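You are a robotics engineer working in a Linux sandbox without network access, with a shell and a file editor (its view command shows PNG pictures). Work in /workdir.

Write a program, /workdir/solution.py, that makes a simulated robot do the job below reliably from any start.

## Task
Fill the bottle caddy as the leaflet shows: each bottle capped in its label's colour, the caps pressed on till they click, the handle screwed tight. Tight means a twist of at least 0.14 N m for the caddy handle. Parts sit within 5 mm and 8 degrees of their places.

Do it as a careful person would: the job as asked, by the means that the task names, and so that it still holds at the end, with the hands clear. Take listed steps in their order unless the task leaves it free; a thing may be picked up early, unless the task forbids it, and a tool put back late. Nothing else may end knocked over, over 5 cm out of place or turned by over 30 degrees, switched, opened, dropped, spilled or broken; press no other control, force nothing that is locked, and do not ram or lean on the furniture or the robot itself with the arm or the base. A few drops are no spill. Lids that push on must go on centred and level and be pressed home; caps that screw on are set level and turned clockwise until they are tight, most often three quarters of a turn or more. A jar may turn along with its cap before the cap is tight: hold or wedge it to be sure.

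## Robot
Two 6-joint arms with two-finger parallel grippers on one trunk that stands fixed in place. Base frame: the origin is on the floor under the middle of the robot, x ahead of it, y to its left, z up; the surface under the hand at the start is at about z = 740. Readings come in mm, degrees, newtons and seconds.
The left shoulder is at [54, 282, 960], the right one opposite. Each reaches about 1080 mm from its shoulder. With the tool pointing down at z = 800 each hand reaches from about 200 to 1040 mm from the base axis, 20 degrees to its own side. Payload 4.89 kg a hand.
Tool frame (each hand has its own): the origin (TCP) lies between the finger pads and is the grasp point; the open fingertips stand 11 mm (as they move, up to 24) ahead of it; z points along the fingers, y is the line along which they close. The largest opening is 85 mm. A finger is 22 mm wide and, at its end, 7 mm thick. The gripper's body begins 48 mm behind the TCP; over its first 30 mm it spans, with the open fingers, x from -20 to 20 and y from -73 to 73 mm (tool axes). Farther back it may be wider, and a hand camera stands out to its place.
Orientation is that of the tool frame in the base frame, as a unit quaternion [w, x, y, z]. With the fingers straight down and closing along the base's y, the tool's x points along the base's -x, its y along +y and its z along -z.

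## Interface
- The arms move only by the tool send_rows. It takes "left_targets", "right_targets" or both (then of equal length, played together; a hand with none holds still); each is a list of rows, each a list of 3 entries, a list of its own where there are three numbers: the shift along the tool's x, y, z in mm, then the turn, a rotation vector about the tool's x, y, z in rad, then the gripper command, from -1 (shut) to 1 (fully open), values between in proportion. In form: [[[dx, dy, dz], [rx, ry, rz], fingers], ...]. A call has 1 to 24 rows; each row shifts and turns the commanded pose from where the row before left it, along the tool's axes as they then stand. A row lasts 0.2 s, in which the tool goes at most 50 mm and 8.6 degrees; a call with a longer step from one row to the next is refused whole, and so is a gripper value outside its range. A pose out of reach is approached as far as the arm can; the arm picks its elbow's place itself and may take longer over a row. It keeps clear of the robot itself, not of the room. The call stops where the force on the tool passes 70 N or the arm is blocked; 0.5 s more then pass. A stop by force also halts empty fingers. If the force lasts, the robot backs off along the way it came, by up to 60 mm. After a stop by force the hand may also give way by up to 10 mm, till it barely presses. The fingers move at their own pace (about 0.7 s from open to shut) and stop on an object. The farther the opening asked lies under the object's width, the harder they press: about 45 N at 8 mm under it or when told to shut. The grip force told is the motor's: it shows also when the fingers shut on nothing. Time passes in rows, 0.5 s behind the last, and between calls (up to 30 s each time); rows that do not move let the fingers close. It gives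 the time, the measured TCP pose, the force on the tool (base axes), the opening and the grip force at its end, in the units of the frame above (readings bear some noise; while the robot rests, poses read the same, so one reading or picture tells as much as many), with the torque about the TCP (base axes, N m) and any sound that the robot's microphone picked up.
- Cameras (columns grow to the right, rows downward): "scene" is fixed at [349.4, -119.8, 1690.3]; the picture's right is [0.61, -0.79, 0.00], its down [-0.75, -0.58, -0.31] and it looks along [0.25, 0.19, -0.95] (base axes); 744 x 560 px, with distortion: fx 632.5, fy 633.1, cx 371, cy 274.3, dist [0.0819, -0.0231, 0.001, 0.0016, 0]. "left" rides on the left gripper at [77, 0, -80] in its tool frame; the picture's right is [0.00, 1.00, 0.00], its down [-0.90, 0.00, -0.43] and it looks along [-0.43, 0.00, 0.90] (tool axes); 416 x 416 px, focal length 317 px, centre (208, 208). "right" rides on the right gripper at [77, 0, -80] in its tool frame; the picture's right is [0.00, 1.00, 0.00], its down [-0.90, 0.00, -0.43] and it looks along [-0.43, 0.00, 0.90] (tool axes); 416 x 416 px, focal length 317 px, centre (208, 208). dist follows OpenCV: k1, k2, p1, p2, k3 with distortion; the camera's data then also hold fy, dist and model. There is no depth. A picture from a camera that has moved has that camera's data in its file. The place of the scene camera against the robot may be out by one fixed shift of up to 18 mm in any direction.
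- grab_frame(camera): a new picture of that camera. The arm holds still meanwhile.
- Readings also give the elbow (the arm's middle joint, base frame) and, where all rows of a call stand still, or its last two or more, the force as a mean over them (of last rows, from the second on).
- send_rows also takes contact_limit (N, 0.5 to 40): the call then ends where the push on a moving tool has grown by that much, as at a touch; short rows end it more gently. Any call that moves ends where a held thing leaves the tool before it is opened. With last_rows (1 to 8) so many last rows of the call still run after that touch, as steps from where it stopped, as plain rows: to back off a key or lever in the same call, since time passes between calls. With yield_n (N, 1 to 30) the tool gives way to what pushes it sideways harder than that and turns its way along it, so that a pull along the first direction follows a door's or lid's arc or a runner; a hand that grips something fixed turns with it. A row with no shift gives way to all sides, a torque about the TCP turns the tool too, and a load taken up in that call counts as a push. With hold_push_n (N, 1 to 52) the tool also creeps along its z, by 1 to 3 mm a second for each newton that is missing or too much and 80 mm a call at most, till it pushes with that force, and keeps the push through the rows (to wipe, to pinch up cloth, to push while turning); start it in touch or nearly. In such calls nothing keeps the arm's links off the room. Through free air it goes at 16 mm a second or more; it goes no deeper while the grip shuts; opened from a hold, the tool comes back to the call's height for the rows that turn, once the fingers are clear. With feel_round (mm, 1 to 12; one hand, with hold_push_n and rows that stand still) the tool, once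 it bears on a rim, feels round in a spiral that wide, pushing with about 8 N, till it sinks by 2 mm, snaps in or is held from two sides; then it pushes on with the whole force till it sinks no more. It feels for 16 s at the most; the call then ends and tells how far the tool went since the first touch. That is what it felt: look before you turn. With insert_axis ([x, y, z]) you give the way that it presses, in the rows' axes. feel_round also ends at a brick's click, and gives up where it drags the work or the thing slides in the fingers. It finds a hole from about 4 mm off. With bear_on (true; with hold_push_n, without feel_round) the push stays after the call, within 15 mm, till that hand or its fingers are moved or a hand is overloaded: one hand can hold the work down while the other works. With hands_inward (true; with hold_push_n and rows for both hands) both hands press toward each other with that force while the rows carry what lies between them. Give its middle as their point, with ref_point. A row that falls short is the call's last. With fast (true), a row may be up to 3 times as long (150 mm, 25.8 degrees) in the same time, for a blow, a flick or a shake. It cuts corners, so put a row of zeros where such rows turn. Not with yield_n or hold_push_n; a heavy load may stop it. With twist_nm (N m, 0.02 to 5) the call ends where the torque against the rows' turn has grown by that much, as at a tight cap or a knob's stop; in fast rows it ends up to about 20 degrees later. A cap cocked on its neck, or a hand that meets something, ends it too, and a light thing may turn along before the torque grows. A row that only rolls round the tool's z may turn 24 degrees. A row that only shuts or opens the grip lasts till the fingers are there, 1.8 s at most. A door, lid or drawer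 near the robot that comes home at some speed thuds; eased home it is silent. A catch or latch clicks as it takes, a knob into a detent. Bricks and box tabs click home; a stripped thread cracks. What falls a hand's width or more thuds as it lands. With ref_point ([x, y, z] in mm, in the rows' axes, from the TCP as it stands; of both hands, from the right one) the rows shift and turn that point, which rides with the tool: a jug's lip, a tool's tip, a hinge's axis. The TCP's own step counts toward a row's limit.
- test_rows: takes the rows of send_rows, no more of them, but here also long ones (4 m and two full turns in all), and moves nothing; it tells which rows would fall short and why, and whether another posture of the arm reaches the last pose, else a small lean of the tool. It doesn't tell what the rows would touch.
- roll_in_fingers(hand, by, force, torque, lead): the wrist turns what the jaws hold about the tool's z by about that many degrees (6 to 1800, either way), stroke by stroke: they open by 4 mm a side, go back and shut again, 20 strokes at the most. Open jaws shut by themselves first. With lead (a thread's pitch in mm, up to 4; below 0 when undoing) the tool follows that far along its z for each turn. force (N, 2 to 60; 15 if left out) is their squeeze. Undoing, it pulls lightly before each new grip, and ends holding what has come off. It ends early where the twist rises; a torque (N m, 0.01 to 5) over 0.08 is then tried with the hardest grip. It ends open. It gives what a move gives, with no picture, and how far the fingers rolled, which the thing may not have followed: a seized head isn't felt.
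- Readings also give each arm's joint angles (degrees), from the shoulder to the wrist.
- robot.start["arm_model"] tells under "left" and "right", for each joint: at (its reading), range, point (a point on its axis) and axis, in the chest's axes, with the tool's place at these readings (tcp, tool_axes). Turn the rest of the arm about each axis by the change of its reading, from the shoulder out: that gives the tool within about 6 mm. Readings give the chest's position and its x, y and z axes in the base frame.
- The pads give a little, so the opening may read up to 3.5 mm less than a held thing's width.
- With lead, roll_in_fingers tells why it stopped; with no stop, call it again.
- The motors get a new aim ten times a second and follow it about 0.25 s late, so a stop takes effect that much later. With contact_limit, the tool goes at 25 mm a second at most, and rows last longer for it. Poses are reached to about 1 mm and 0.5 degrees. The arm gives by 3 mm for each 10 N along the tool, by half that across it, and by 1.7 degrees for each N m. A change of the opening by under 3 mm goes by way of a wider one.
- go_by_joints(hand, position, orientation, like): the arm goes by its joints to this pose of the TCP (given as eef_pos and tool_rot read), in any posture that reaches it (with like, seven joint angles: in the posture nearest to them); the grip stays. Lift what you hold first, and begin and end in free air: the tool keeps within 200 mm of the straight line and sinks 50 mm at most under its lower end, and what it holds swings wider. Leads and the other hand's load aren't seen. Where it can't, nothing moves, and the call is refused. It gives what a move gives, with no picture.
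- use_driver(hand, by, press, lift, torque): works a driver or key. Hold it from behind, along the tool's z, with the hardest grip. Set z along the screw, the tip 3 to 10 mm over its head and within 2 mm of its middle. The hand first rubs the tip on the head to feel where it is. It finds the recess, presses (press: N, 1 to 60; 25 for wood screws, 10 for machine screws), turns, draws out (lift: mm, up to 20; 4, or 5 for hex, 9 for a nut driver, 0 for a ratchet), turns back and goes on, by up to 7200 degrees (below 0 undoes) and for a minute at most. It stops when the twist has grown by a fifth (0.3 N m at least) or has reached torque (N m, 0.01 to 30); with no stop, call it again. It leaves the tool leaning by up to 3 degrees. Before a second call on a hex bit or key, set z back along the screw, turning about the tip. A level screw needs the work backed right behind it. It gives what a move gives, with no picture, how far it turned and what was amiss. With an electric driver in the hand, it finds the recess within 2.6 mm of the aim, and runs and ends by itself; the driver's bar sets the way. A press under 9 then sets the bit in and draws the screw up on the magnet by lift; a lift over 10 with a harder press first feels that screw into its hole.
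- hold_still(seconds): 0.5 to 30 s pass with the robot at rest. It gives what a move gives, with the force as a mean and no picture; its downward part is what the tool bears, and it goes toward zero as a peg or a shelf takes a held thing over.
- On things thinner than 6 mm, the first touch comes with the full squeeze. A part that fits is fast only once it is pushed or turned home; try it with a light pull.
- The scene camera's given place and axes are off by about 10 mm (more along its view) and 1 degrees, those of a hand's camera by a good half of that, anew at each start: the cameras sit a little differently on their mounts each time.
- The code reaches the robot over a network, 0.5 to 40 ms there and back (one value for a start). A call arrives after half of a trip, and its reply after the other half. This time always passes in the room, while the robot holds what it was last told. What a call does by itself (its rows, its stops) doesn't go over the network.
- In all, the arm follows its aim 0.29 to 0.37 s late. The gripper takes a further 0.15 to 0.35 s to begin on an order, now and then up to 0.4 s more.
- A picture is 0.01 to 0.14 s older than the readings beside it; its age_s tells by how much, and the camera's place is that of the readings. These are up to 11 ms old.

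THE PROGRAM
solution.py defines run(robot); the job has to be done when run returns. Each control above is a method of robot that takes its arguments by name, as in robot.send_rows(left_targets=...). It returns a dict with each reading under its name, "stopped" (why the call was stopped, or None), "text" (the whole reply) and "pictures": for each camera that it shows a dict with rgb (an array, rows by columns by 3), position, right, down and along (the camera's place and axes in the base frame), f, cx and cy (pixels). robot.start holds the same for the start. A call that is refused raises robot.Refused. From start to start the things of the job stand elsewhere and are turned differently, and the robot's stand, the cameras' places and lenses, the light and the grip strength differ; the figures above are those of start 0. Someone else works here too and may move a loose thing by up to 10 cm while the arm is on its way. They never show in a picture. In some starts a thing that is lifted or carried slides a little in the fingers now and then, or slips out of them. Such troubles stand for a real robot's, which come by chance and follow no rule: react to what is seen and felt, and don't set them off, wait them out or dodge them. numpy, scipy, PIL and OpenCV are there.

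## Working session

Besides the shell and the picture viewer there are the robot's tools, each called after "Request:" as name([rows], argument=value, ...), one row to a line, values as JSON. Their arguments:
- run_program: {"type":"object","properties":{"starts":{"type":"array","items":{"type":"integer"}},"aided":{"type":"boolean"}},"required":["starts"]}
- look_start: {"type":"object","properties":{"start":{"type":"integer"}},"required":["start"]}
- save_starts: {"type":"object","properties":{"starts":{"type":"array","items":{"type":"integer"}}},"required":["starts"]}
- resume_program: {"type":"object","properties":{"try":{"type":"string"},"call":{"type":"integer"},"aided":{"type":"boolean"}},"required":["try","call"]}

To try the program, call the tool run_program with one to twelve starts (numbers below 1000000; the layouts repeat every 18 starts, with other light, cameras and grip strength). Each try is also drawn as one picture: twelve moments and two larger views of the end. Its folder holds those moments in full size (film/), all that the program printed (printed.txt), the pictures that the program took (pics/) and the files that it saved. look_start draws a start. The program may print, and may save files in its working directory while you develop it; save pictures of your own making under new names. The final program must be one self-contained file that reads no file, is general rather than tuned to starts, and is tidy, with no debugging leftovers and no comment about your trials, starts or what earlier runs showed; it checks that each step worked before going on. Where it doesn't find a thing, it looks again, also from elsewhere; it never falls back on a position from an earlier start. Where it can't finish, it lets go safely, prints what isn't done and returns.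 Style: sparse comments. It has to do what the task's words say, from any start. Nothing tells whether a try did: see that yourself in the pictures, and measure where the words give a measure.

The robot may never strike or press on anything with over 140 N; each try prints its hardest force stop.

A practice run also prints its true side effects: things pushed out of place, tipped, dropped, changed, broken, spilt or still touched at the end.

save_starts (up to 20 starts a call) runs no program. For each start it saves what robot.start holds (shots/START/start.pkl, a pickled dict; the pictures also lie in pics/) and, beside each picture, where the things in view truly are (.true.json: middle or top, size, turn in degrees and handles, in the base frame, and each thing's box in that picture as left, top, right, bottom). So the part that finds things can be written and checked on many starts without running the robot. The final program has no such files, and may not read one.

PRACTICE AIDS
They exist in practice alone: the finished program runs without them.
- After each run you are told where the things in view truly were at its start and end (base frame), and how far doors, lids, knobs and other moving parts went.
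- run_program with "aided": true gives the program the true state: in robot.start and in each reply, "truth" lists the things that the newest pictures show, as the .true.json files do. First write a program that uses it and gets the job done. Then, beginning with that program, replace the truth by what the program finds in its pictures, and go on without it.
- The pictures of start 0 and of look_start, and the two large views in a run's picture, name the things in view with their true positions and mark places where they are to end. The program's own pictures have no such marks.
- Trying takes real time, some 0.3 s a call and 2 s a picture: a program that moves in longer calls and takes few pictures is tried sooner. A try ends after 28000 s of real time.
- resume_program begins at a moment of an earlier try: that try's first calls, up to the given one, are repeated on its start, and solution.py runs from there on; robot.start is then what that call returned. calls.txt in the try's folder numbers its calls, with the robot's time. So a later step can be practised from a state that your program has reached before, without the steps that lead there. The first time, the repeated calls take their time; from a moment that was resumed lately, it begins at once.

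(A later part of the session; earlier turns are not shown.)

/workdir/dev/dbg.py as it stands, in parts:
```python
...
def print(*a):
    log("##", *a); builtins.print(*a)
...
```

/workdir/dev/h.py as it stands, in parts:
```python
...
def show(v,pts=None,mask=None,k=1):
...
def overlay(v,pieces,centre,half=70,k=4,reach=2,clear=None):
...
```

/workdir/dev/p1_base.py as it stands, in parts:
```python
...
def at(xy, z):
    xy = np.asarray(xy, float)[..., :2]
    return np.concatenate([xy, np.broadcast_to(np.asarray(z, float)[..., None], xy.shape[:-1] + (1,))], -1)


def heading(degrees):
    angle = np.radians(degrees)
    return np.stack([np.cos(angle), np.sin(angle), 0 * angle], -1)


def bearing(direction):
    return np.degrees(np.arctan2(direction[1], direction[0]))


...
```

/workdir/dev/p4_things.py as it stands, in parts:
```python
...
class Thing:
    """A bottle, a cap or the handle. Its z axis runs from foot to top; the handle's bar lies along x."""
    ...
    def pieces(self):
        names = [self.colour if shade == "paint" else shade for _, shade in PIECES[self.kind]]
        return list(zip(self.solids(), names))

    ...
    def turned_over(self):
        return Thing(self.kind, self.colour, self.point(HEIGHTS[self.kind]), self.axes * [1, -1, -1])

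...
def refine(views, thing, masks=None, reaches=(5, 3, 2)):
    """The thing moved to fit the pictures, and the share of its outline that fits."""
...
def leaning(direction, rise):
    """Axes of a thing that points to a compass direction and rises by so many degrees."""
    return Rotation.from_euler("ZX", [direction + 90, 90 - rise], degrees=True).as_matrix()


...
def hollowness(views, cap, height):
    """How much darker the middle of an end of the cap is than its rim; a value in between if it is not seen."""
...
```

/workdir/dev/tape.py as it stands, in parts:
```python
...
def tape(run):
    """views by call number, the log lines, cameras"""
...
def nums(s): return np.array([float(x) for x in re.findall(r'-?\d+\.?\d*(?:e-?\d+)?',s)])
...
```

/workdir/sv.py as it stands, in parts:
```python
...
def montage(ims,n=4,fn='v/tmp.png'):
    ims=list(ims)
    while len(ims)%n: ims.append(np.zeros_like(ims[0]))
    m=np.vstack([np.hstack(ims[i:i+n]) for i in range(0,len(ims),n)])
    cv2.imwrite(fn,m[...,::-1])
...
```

```bash
cd /workdir/runs; for s in 26 33 35 36 37 38 47 52; do grep -B0 -A1 "contact_limit': 3" 017_start$s/log.txt | cut -c1-110; done; sed -n '495,665p' 017_start36/log.txt | grep -v "^    [rl] \|pic\|^    #\|seat" | cut -c1-200
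```

```text
    r 811.0 [725.8  17.3 943.9  97.5  -0.5   0.3] F [-0.8, 1.0, 0.2] T [0.03, 0.05, 0.0] w 16.9 {'contact_limi
    r 813.5 [726.2  16.7 935.1  37.4  -0.2  -0.1] F [-5.8, -1.9, 4.1] T [0.01, -0.01, 0.01] w 16.9 {'hold_push
    r 790.8 [645.4 -27.9 938.1  96.3  -0.3  -0.2] F [-0.1, 0.3, -0.1] T [0.04, -0.04, 0.0] w 16.8 {'contact_li
    # 429
    r 883.9 [598.4 -77.6 936.6  98.2  -0.1   0.1] F [0.6, -3.5, -0.9] T [-0.1, 0.05, 0.04] w 16.6 {'contact_li
    r 886.4 [598.7 -77.7 936.4  37.9  -0.1  -0.1] F [-2.4, -4.2, 5.1] T [-0.24, 0.18, 0.03] w 16.6 {'hold_push
    r 1354.3 [680.2  -4.5 936.2  92.4   0.4   0.1] F [-3.5, -1.1, 1.7] T [-0.02, -0.04, 0.02] w 16.9 {'contact
    r 1356.9 [680.7  -4.9 936.2  33.    0.1   0. ] F [0.6, -1.3, 3.5] T [-0.13, 0.22, 0.05] w 16.9 {'hold_push
    r 958.1 [745.1 -22.6 937.   96.6   0.2   0.3] F [0.5, 0.0, -0.4] T [0.0, -0.02, -0.01] w 16.7 {'contact_li
    r 960.7 [746.4 -23.  935.8  36.6   0.1   0.1] F [0.7, -1.5, 3.6] T [-0.04, 0.03, 0.07] w 16.7 {'hold_push_
    r 789.5 [613.9 132.7 936.7  96.8   0.1   0.3] F [-0.7, -0.6, 0.5] T [0.0, 0.15, 0.01] w 16.8 {'contact_lim
    r 792.0 [614.7 131.8 935.9  36.5  -0.3  -0.3] F [0.1, 0.1, 2.1] T [-0.03, 0.03, 0.05] w 16.8 {'hold_push_n
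    r 939.6 [638.  -21.1 945.4  89.5   0.2   0.1] F [0.4, 0.5, 0.9] T [0.02, -0.03, 0.0] w 16.8 {'contact_limi
    r 942.3 [639.1 -21.2 936.2  29.7   0.2   0.1] F [0.3, 4.5, 1.3] T [-0.1, 0.02, 0.02] w 16.8 {'hold_push_n'
    r 1143.7 [667.8 -21.8 939.5  96.2  -0.3   0.1] F [-0.1, -0.1, 1.1] T [-0.05, -0.13, 0.01] w 16.8 {'contact
    r 1146.5 [667.6 -21.4 939.8  36.3   0.    0.3] F [-2.0, -1.1, 4.9] T [0.02, 0.05, -0.01] w 16.8 {'hold_pus
  seen [-0.  -0.4  0. ] 0.94 0.0 True
  seen [1.  0.9 0. ] 0.55 0.0 True
  seen [-0.3 -0.5  0. ] 0.53 0.0 True
## Looking again: the blue cap slipped out of the fingers.
caddy [(array([680.1,  -5.6,  -3.1]), np.float64(0.6159527326440177)), (array([680.1,  -5.6,  -3.1]), np.float64(0.6125186289120715))]
  hollow blue cap [ 438.4 -144.5  754. ] 0.89 0.25 0.25
  hollow yellow cap [508.1 -55.6 740. ] 0.85 0.02 0.25
  cand blue cap [ 438.4 -144.5  754. ] [0.8 0.6 0. ] 0.89
  cand yellow cap [508.1 -55.6 740. ] [0. 0. 1.] 0.85
  cand yellow cap [ 710.  -386.5  754. ] [-1.   0.1 -0. ] 0.26
  cand blue cap [529.6 361.  740. ] [0. 0. 1.] 0.18
  cand handle [ 480.2 -283.3  755. ] [0. 0. 1.] 0.44
  cand handle [ 478.8 -280.3  740. ] [0. 0. 1.] 0.37
  cand handle [ 587.9 -364.2  740. ] [0. 0. 1.] 0.25
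  cand handle [ 756.7 -366.1  748.6] [-1.  -0.  -0.1] 0.24
  cand handle [ 754.5 -363.6  748.6] [-1.  -0.1 -0. ] 0.22
  cand handle [ 530.1 -354.6  748.6] [ 1.  -0.3 -0.1] 0.17
  cand handle [ 626.6 -363.   740. ] [0. 0. 1.] 0.16
  cand handle [ 512.1 -355.5  748.6] [ 1.  -0.1  0.1] 0.15
  cand handle [ 743.7 -353.1  748.6] [-1.  -0.3  0. ] 0.15
survey [360, 362, 364, 366, 368, 370, 372, 375, 377, 379, 381, 383, 385, 387] lacking {}
take yellow cap [508.1 -55.6 740. ] right [508.1 -55.6 769.2   0.    0.    0. ] 10.9
  seen [-0.4  0.5  0. ] 0.82 0.0 True
  seen [0.8 0.  0. ] 0.57 0.0 True
  seen [-0.1 -0.1  0. ] 0.54 0.0 True
  neck [1.3 0.9 0. ] 0.58
  placed 1.0
take blue cap [ 438.4 -144.5  754. ] right [ 460.1 -127.7  766.7   37.6   45.     0. ] 7.5
  seen [-0.   0.2  0. ] 0.68 0.7 True
  seen [1.2 0.6 0. ] 0.66 0.7 True
  seen [-0.1  0.1  0. ] 0.64 -0.1 True
take blue cap [409.5   4.6 740. ] right [409.5   4.6 769.2   0.    0.    0. ] 10.9
  seen [ 0.4 -0.3  0. ] 0.94 0.0 True
  seen [0.6 0.4 0. ] 0.63 0.0 True
  seen [-0.1  0.1  0. ] 0.56 0.0 True
  neck [-0.9 -1.7  0. ] 0.51
  neck [-0.9 -1.7  0. ] 0.55
## Looking again: the blue cap does not click on.
```

```bash
cd /workdir/dev; grep -n "take handle" -A22 ../runs/017_start43/log.txt | cut -c1-150; grep -h "cand handle" ../runs/017_start*/log.txt | awk '$NF>0.3' | cut -c1-80 | sort | uniq | head -60; cat ../sv.py | head -30
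```

```text
589:take handle [ 428.3 -306.3  740. ] right [ 428.3 -306.3  873.8   57.8    0.     0. ] 11.4
590-    r 768.4 [ 398.9 -417.6 1131.4   -0.5    0.2    0.1] F [0.3, -0.4, 1.1] T [-0.01, 0.01, 0.02] w 31.1   
591-    l 772.4 [ 399.6  420.  1127.1    0.     0.    -0.5] F [-0.2, 0.1, 0.4] T [0.0, -0.01, -0.03] w 42.2   
592-    r 775.0 [ 427.7 -307.6  949.    57.7    0.2   -0.3] F [-0.4, 0.0, -0.9] T [0.01, 0.02, -0.05] w 31.1   
593-    pic 425
594-  seen [0.7 0.2 0. ] 0.77 -0.6 True
595-    r 778.6 [ 430.2 -305.4  897.5   57.6   -0.4    0. ] F [-0.8, 0.5, -0.1] T [-0.02, -0.03, 0.0] w 31.1 {'contact_limit': 6}  
596-    pic 427
597-  seen [0.  0.1 0. ] 0.79 -0.1 True
598-    r 780.3 [ 428.6 -306.2  897.9   58.     0.2    0.1] F [-0.2, -0.1, 0.4] T [0.01, 0.01, 0.01] w 31.1   
599-    # 429
600-    r 782.3 [ 427.9 -305.1  873.8   58.2    0.2    0.1] F [-0.1, -0.8, -0.7] T [0.03, -0.04, -0.02] w 31.1 {'contact_limit': 4}  
601-    pic 430
602-  seen [-0.3 -0.2  0. ] 0.81 0.2 True
603-    r 785.3 [ 428.  -305.2  873.8   58.     0.2    0.1] F [1.1, -0.2, 0.6] T [-0.02, -0.01, 0.0] w 17.5   
604-    r 787.7 [ 428.4 -305.3  945.6   58.     0.2    0.1] F [0.8, -0.7, 0.4] T [-0.03, -0.01, 0.02] w 16.6   
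605-    r 789.4 [ 428.4 -304.3 1034.8   58.     0.2    0.1] F [0.4, 0.0, -0.3] T [0.02, -0.03, 0.0] w 16.6   
606-    r 792.6 [ 608.9  -36.2 1035.9   -0.1    0.2    0.2] F [0.6, 0.3, -0.5] T [-0.02, -0.03, 0.0] w 16.6   
607-    r 793.9 [ 608.   -35.5 1015.4   -0.2   -0.1   -0.1] F [0.9, -0.3, 0.8] T [-0.01, 0.0, 0.01] w 16.6   
608-    pic 436
609-    r 798.0 [609.1 -33.9 948.1  96.2   0.2   0.1] F [-2.8, -2.3, 0.0] T [0.04, -0.03, -0.02] w 16.6   
610-    r 799.2 [609.7 -33.1 949.7  96.2   0.4   0.3] F [-1.7, -0.2, 0.2] T [-0.08, 0.12, 0.02] w 16.6   
611-    # 439
  cand handle [ 404.4 -117.   740. ] [0. 0. 1.] 0.98
  cand handle [ 428.3 -306.3  740. ] [0. 0. 1.] 0.82
  cand handle [ 476.4 -275.7  755. ] [0. 0. 1.] 0.44
  cand handle [ 476.5 -275.7  755. ] [0. 0. 1.] 0.44
  cand handle [ 478.8 -280.3  740. ] [0. 0. 1.] 0.37
  cand handle [ 479.6 -281.   755. ] [0. 0. 1.] 0.41
  cand handle [ 479.8 -282.2  755. ] [0. 0. 1.] 0.49
  cand handle [ 480.1 -283.1  740. ] [0. 0. 1.] 0.6
  cand handle [ 480.1 -283.3  740. ] [0. 0. 1.] 0.7
  cand handle [ 480.2 -283.1  740. ] [0. 0. 1.] 0.65
  cand handle [ 480.2 -283.3  755. ] [0. 0. 1.] 0.44
  cand handle [ 480.3 -283.3  740. ] [0. 0. 1.] 0.68
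  cand handle [ 480.6 -283.2  740. ] [0. 0. 1.] 0.63
  cand handle [ 503.7 -278.5  755. ] [0. 0. 1.] 0.72
  cand handle [ 504.4 -317.   748.6] [ 1.  -0.  -0.1] 0.33
  cand handle [ 504.8 -279.   740. ] [0. 0. 1.] 0.41
  cand handle [ 506.  -317.4  748.6] [ 1.  -0.  -0.1] 0.34
  cand handle [ 506.6 -317.7  748.6] [ 1.  -0.  -0.1] 0.31
  cand handle [ 506.7 -317.5  748.6] [ 1.  -0.  -0.1] 0.38
  cand handle [ 511.9 -317.6  748.6] [ 1.  -0.  -0.1] 0.41
  cand handle [ 512.8 -318.   748.6] [ 1.  -0.  -0.1] 0.37
  cand handle [ 513.  -317.9  748.6] [ 1.  -0.  -0.1] 0.4
  cand handle [ 538.9 -372.2  755. ] [0. 0. 1.] 0.32
  cand handle [ 569.7 -220.7  763.6] [ 0.5 -0.9 -0. ] 0.41
  cand handle [ 570.2 -220.9  763.6] [ 0.5 -0.9 -0. ] 0.42
  cand handle [ 572.4 -220.6  748.6] [ 0.5 -0.9  0.2] 0.55
  cand handle [ 572.4 -220.6  748.6] [ 0.5 -0.9  0.2] 0.56
  cand handle [ 572.6 -220.4  748.6] [ 0.5 -0.9  0.2] 0.55
  cand handle [ 572.6 -220.6  748.6] [ 0.5 -0.9  0.2] 0.54
  cand handle [ 572.6 -220.7  748.6] [ 0.5 -0.9  0.2] 0.53
  cand handle [ 572.7 -219.   763.6] [ 0.5 -0.9 -0. ] 0.42
  cand handle [ 572.7 -220.9  748.6] [ 0.5 -0.9  0.2] 0.56
  cand handle [ 572.7 -221.   748.6] [ 0.5 -0.9  0.2] 0.56
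  cand handle [ 573.1 -221.3  748.6] [ 0.5 -0.9  0.2] 0.54
  cand handle [ 573.1 -221.6  748.6] [ 0.5 -0.9  0.2] 0.54
  cand handle [ 573.2 -315.6  740. ] [0. 0. 1.] 0.34
  cand handle [ 573.5 -219.2  763.6] [ 0.5 -0.9 -0.1] 0.38
  cand handle [ 573.5 -221.6  748.6] [ 0.5 -0.9  0.2] 0.53
  cand handle [ 574.4 -223.4  748.6] [ 0.5 -0.9  0.2] 0.51
  cand handle [ 574.4 -223.8  748.6] [ 0.5 -0.9  0.2] 0.54
  cand handle [ 583.7 -320.4  740. ] [0. 0. 1.] 0.33
  cand handle [ 583.8 -319.8  755. ] [0. 0. 1.] 0.33
  cand handle [ 585.3 -321.2  755. ] [0. 0. 1.] 0.31
  cand handle [ 587.5 -157.6  740. ] [0. 0. 1.] 0.8
  cand handle [ 587.8 -322.8  740. ] [0. 0. 1.] 0.33
  cand handle [ 592.2 -142.3  740. ] [0. 0. 1.] 0.88
  cand handle [ 680.2 -317.   740. ] [0. 0. 1.] 0.31
  cand handle [ 690.4 -290.7  740. ] [0. 0. 1.] 0.82
  cand handle [ 690.4 -290.8  740. ] [0. 0. 1.] 0.83
  cand handle [ 761.8 -365.7  748.6] [-1.  -0.1 -0.1] 0.33
  cand handle [ 762.8 -316.3  748.6] [-1.  -0.1 -0.1] 0.35
  cand handle [500.2 -69.5 740. ] [0. 0. 1.] 0.94
  cand handle [500.2 -69.7 740. ] [0. 0. 1.] 0.89
import pickle,cv2,numpy as np,sys
def sv(i):
    return pickle.load(open(f"/workdir/runs/{'011' if i<9 else '012'}_start{i}/shots.pkl",'rb'))
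def truth(i):
    T={}
    for s in sv(i):
        for t in s['truth'] or []:
            T.setdefault(t['name']+str([round(x/15) for x in t.get('centre',t.get('top'))[:2]]),t)
    return T
def montage(ims,n=4,fn='v/tmp.png'):
    ims=list(ims)
    while len(ims)%n: ims.append(np.zeros_like(ims[0]))
    m=np.vstack([np.hstack(ims[i:i+n]) for i in range(0,len(ims),n)])
    cv2.imwrite(fn,m[...,::-1])
if __name__=='__main__':
    i=int(sys.argv[1]); S=sv(i)
    ims=[s['rgb'][::-1,::-1] for s in S if s['tag']!='cal']
    montage(ims,5)
    for k,t in truth(i).items(): print(t)
```

```bash
cd /workdir/dev; cat > t33.py <<'E'
from tape import *
ims=[]
for run in('017_start43','017_start35'):
    view,L,T,cad=tape(run)
    i=[k for k,l in enumerate(L) if l.startswith('take handle')][-1]
    ks=[int(l.split()[1]) for l in L[i:] if l.startswith('    pic')][2:4]
    for k in ks: ims.append(show(view(k)))
ims+=[cv2.resize(cv2.imread(f'/workdir/runs/017_start43/film/'+sorted(os.listdir('/workdir/runs/017_start43/film'))[k])[...,::-1],(416,416)) for k in(-4,-3,-2,-1)]
print(sorted(os.listdir('/workdir/runs/017_start43/film')))
montage(ims,4,'../v/tmp.png')
E
python3 t33.py
```

```text
['00_0s.png', '01_28s.png', '02_63s.png', '03_98s.png', '04_139s.png', '05_176s.png', '06_282s.png', '07_348s.png', '08_479s.png', '09_593s.png', '10_782s.png', '11_825s.png']
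```

View /workdir/v/tmp.png

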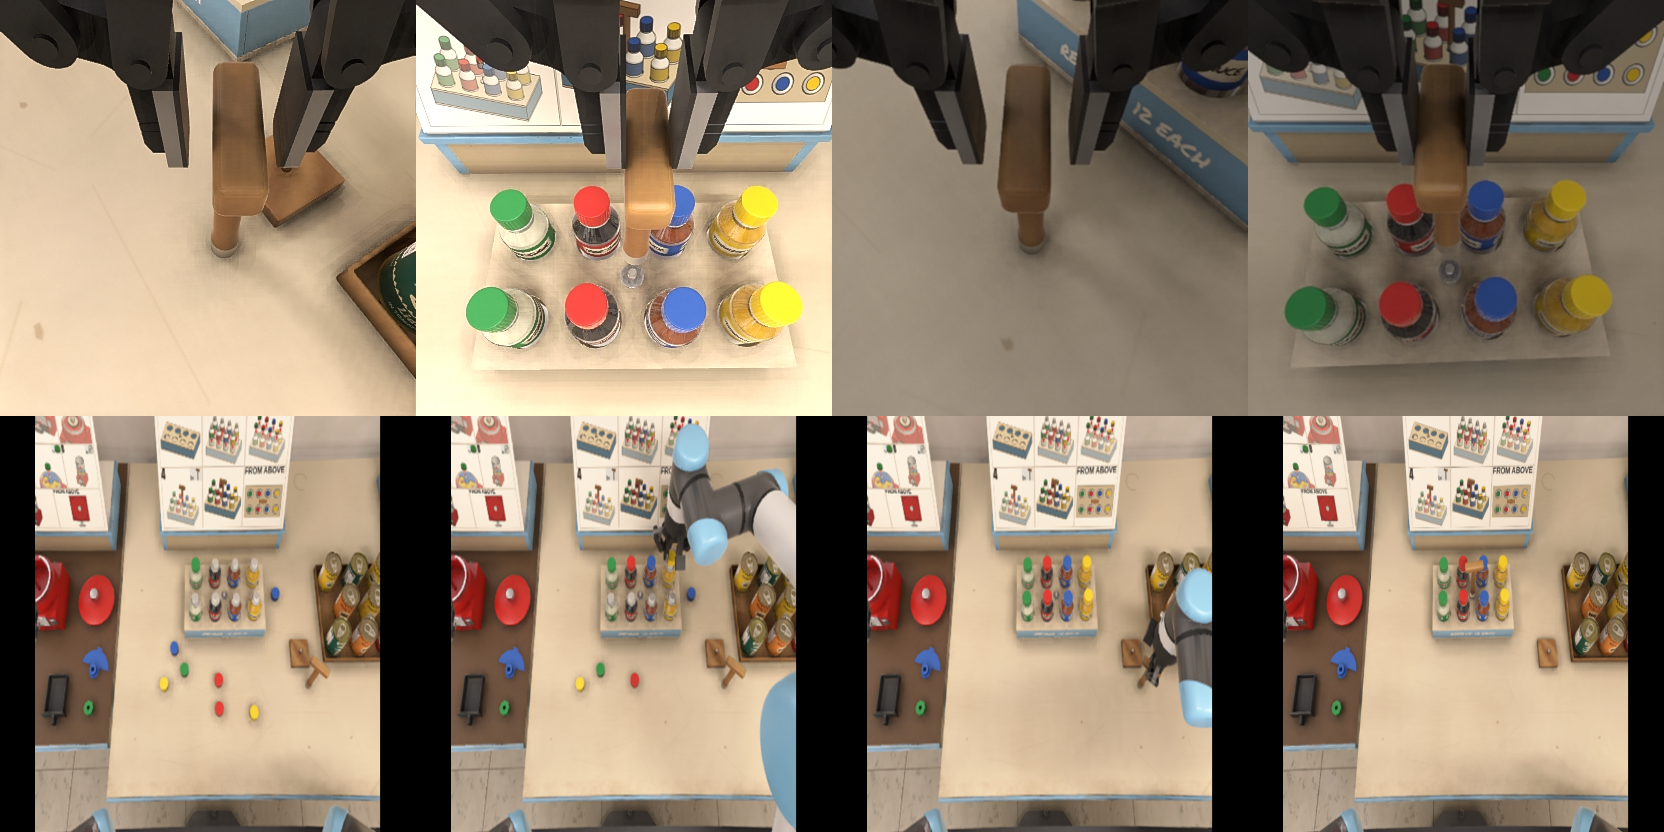

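```bash
cd /workdir/dev; cat > t34.py <<'E'
from tape import *
ims=[]
for run in sys.argv[1:]:
    view,L,T,cad=tape(run); out=[]
    for i,l in enumerate(L):
        if l.startswith('take') and ' cap ' in l:
            col=l.split()[1]; n=nums(l); foot=n[:3]; pose=n[3:9]
            ks=[int(x.split()[1]) for x in L[i+1:i+22] if x.startswith('    pic')][:3]
            if abs(pose[4])>40:
                if foot[2]<756:
                    m=[x for x in L[:i] if x.startswith(f'  cand {col} cap') and np.linalg.norm(nums(x)[:3]-foot)<3]
                    ax=nums(m[-1])[3:6] if m else heading(pose[3])*np.sign(pose[4])
                    t=Thing('cap',col,foot,leaning(bearing(ax),0))
                else: t=Thing('cap',col,at(foot,740)).turned_over()
            else: t=Thing('cap',col,foot)
            r=[]
            for k in ks:
                v=view(k); t2,s=refine([v],t,reaches=(12,7,4,2)); r.append((round(float(hollowness([v],t2,18)),2),round(float(hollowness([v],t2,0)),2)))
                if abs(pose[4])>40 or r[0][0]>.2: ims.append(overlay(v,t2.pieces(),t2.middle,50,2))
            out.append((col[0],'U' if t.upright else 'F' if t.flipped else 'L',r))
    print(run[-2:],' | '.join(f'{c}{s} '+' '.join(f'{a}' if b==.25 else f'{a}/{b}' for a,b in r) for c,s,r in out))
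if ims: montage(ims,9,'../v/tmp.png')
E
OMP_NUM_THREADS=1 python3 t34.py 017_start26 017_start33 017_start35 017_start37 017_start38 017_start43 017_start47 017_start52 017_start36 016_start30 016_start22
```

```text
26 gU 0.01 0.04 -0.01 | rU 0.0 -0.0 -0.07 | bU -0.0 -0.01 -0.01 | yU 0.02 -0.02 -0.04 | gU 0.02 0.01 -0.04 | rU -0.01 0.0 -0.01 | bU -0.0 -0.03 -0.02 | yU 0.03 0.02 -0.04
33 gU 0.02 0.04 -0.04 | rU 0.0 0.02 -0.02 | bU -0.01 0.04 0.0 | yU 0.02 0.02 0.01 | gU 0.01 0.02 -0.05 | rU 0.02 0.04 0.01 | bU -0.01 -0.01 -0.01 | yU 0.01 0.01 0.01
35 bU -0.04 0.01 -0.01 | gU 0.02 0.0 0.03 | rU -0.01 0.01 -0.02 | bU 0.0 -0.03 -0.06 | yU 0.02 -0.01 -0.05 | gU 0.01 0.02 -0.04 | rU 0.01 -0.02 -0.02 | bU 0.01 -0.02 -0.1 | yU 0.02 0.05 -0.02
37 rU 0.0 0.05 0.52 | yU 0.02 -0.04 0.02 | gU 0.02 0.06 0.01 | rU 0.0 0.0 -0.02 | bU -0.01 0.05 0.05 | yU 0.02 0.03 0.02 | gU 0.01 0.01 -0.01 | rU -0.02 0.04 0.09 | bU 0.01 0.05 0.02 | yU 0.02 0.01 -0.02
38 rU -0.03 0.18 -0.01 | gU 0.01 0.0 -0.03 | rU 0.0 -0.02 -0.06 | bU -0.0 0.05 0.03 | yU 0.02 0.04 -0.03 | gU 0.02 0.07 -0.02 | rU 0.01 0.03 0.02 | bU -0.0 0.0 -0.04 | yU 0.02 0.01 -0.01
43 yU -0.0 0.05 -0.24 | gU 0.02 -0.02 -0.05 | rU -0.01 -0.01 -0.05 | bU -0.01 -0.06 -0.09 | yU 0.01 0.01 -0.02 | gU 0.02 -0.01 -0.03 | rU -0.0 -0.02 -0.05 | bU -0.02 -0.02 -0.1 | yU 0.02 -0.01 -0.03
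47 gU 0.02 0.06 0.09 | gU 0.04 0.02 -0.01 | rU 0.0 -0.01 0.02 | bU 0.0 -0.0 0.02 | yU 0.01 0.0 -0.0 | gU 0.02 0.03 -0.0 | rU 0.02 0.06 0.0 | bU -0.0 -0.01 -0.01 | yU 0.01 -0.03 -0.08
52 bU -0.02 -0.4 -0.03 | gU 0.02 -0.01 -0.05 | rU 0.01 -0.02 -0.06 | rU -0.04 -0.09 -0.14 | bU 0.0 -0.05 -0.04 | yU 0.02 0.02 -0.03 | gU 0.01 0.01 -0.05 | bU -0.0 -0.01 -0.05 | yU 0.01 -0.04 -0.07 | rU 0.0 0.06 0.01
36 gU 0.03 0.05 0.01 | rU 0.03 0.01 -0.0 | bU 0.02 -0.03 -0.02 | yU 0.02 0.03 0.02 | gU 0.01 0.02 -0.01 | rU 0.03 0.03 0.01 | bU -0.01 -0.0 -0.02 | yU 0.02 0.04 0.02 | bL 0.56 0.25 0.25 | bU 0.77 1.13 0.98 | bU 0.78 1.14 0.93 | bU 0.78 1.16 0.94 | bU 0.79 0.04 0.25 | bF 0.25/0.89 0.25 0.25 | bL -0.02 -0.1 -0.18 | bU 0.01 0.02 -0.01
30 bF 0.25/-0.0 0.25 0.25 | bL 0.81 0.85 0.86 | gU 0.0 0.31 -0.03 | gU 0.01 0.06 0.02 | rU 0.01 -0.04 -0.05 | bU -0.01 0.01 -0.06 | yU 0.02 0.01 -0.03 | gU 0.01 0.0 -0.03 | rU 0.0 0.02 -0.04 | yU 0.02 0.02 -0.01 | bL -0.0 0.25 0.25 | bU -0.01 -0.04 -0.07
22 bF 0.25/0.02 0.25 0.25
```

View /workdir/v/tmp.png

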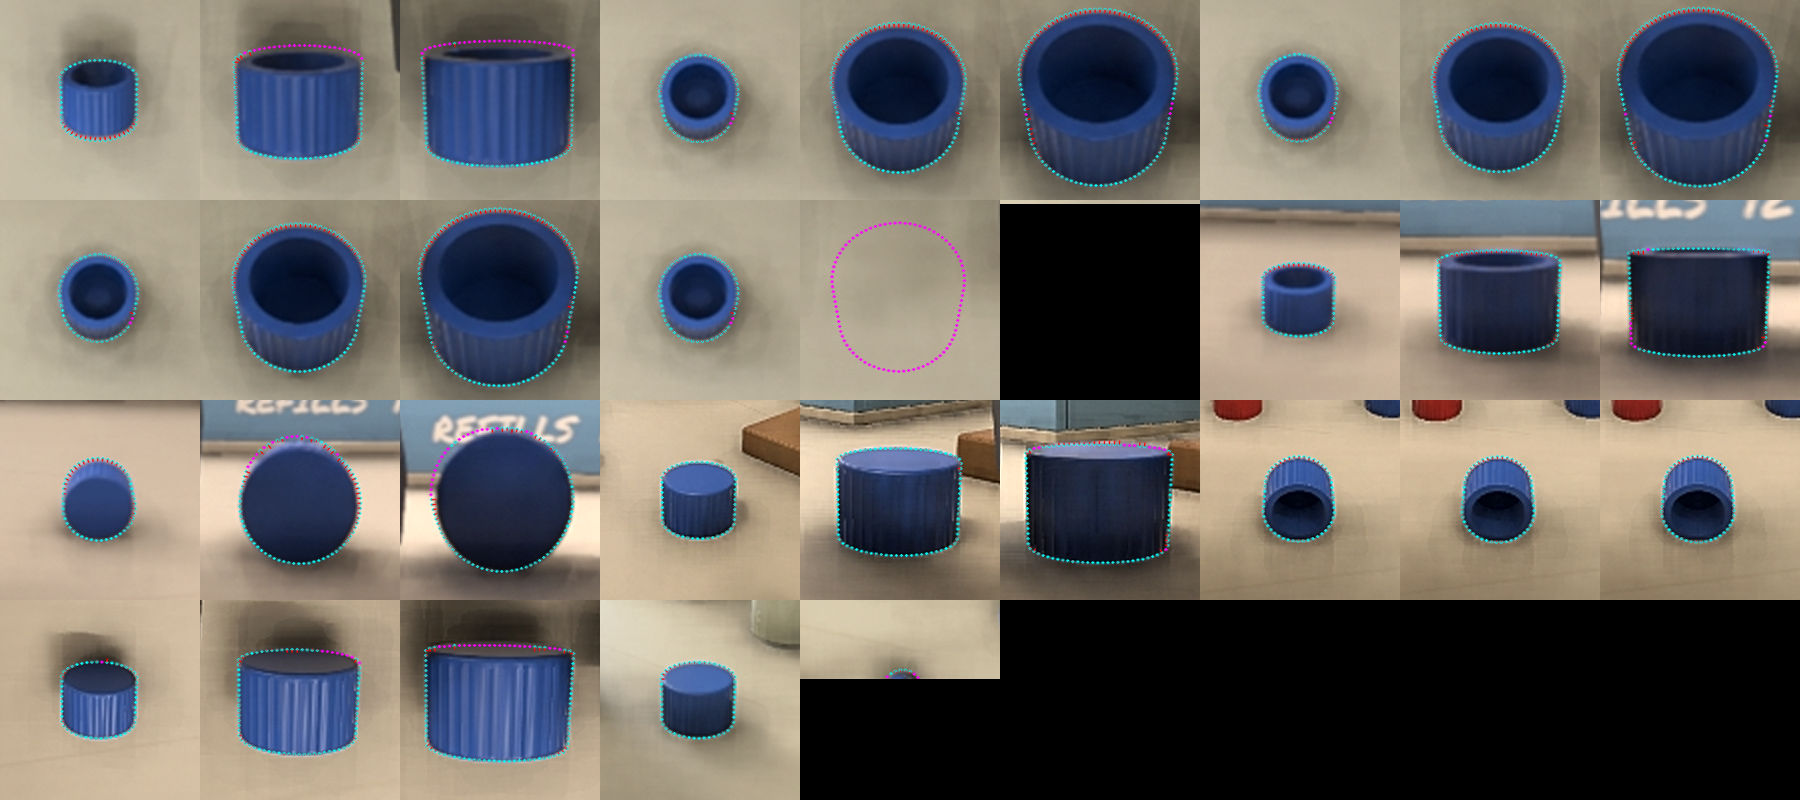

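```bash
cd /workdir/runs; for s in 36 37 52; do grep -B4 "slipped" 017_start$s/log.txt | grep -v "pic\|^    #" | cut -c1-200; done; grep -h "cand .* bottle" 017_start*/log.txt | awk '{print $NF}' | sort -n | uniq -c | tr '\n' ' ' | tr -s ' '; echo; grep -h "cand .* cap" 017_start*/log.txt | awk '{print $NF}' | sort -n | uniq -c | tr '\n' ' '| tr -s ' '; grep -h "survey" 017_start*/log.txt | sed 's/\[.*\]//' | sort | uniq -c
```

```text
  seen [-0.3 -0.5  0. ] 0.53 0.0 True
    r 663.6 [ 494.6 -162.5  769.3    0.3    0.    -0.1] F [0.1, 0.2, 0.1] T [-0.01, 0.01, 0.04] w 27.1   
    r 665.8 [ 495.3 -162.8  841.5    0.3    0.    -0.1] F [0.1, 0.1, -0.2] T [0.0, 0.01, 0.03] w 0.2   
## Looking again: the blue cap slipped out of the fingers.
  seen [-0.1  0.3  0. ] 0.67 0.0 True
    l 460.2 [471.9 151.2 872.1   0.3   0.2   0.2] F [-0.9, 0.0, -0.8] T [0.01, 0.01, 0.01] w 20.2   
    l 462.7 [471.4 149.9 945.6   0.3   0.2   0.2] F [-0.8, -0.3, 0.0] T [-0.01, -0.01, 0.02] w 0.1  stopped in row 6 (left hand): the held thing left the tool; the commanded pose is now the measured o
## Looking again: the blue bottle slipped out of the fingers.
  seen [-0.3  0.3  0. ] 0.75 0.0 True
    r 314.8 [ 648.9 -205.2  872.     0.     0.2    0. ] F [0.1, -0.8, 1.0] T [0.02, 0.03, 0.02] w 19.3   
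    r 317.1 [ 648.7 -205.9  935.8    0.     0.2    0. ] F [0.1, 0.7, -0.6] T [0.0, 0.02, -0.01] w 0.0  stopped in row 7 (right hand): the held thing left the tool; the commanded pose is now the measur
## Looking again: the blue bottle slipped out of the fingers.
--
    l 631.3 [488.2 285.1 769.8   0.   -0.1  -0.2] F [0.4, 0.5, -0.5] T [0.02, 0.03, 0.0] w 27.4   
    l 633.6 [489.2 285.  840.8   0.    0.2   0. ] F [-0.6, 0.8, 0.5] T [-0.01, -0.03, -0.02] w 27.4   
    l 636.7 [645.3  88.3 921.9   0.    0.    0. ] F [-0.1, 1.2, 0.2] T [-0.09, -0.06, -0.01] w 0.0  stopped in row 12 (left hand): the held thing left the tool; the commanded pose is now the measured 
## Looking again: the red cap slipped out of the fingers.
 1 0.15 1 0.16 1 0.18 1 0.21 1 0.23 1 0.29 1 0.3 2 0.34 1 0.35 1 0.36 1 0.37 2 0.39 1 0.4 2 0.41 4 0.43 2 0.44 1 0.45 4 0.46 7 0.47 1 0.48 4 0.49 4 0.5 4 0.51 3 0.52 2 0.53 3 0.54 1 0.55 4 0.56 2 0.57 3 0.58 2 0.59 1 0.6 4 0.61 2 0.62 7 0.63 3 0.64 3 0.65 2 0.66 3 0.67 2 0.68 4 0.69 1 0.7 1 0.73 1 0.74 
 2 0.15 3 0.16 4 0.17 10 0.18 5 0.19 5 0.2 1 0.21 1 0.22 1 0.23 2 0.24 1 0.26 2 0.28 1 0.29 1 0.3 1 0.31 1 0.32 1 0.33 1 0.35 1 0.63 1 0.66 1 0.68 1 0.7 1 0.71 3 0.72 1 0.74 3 0.75 1 0.76 4 0.77 1 0.78 5 0.79 1 0.8 2 0.81 1 0.82 1 0.83 2 0.84 6 0.85 3 0.86 1 0.87 5 0.88 1 0.89 2 0.9 3 0.91 2 0.92 3 0.93 3 0.94 5 0.95 5 0.96 15 0.97 6 0.98 12 0.99 12 1.0       1 survey  lacking {'blue bottle': 1}
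     26 survey  lacking {}
```

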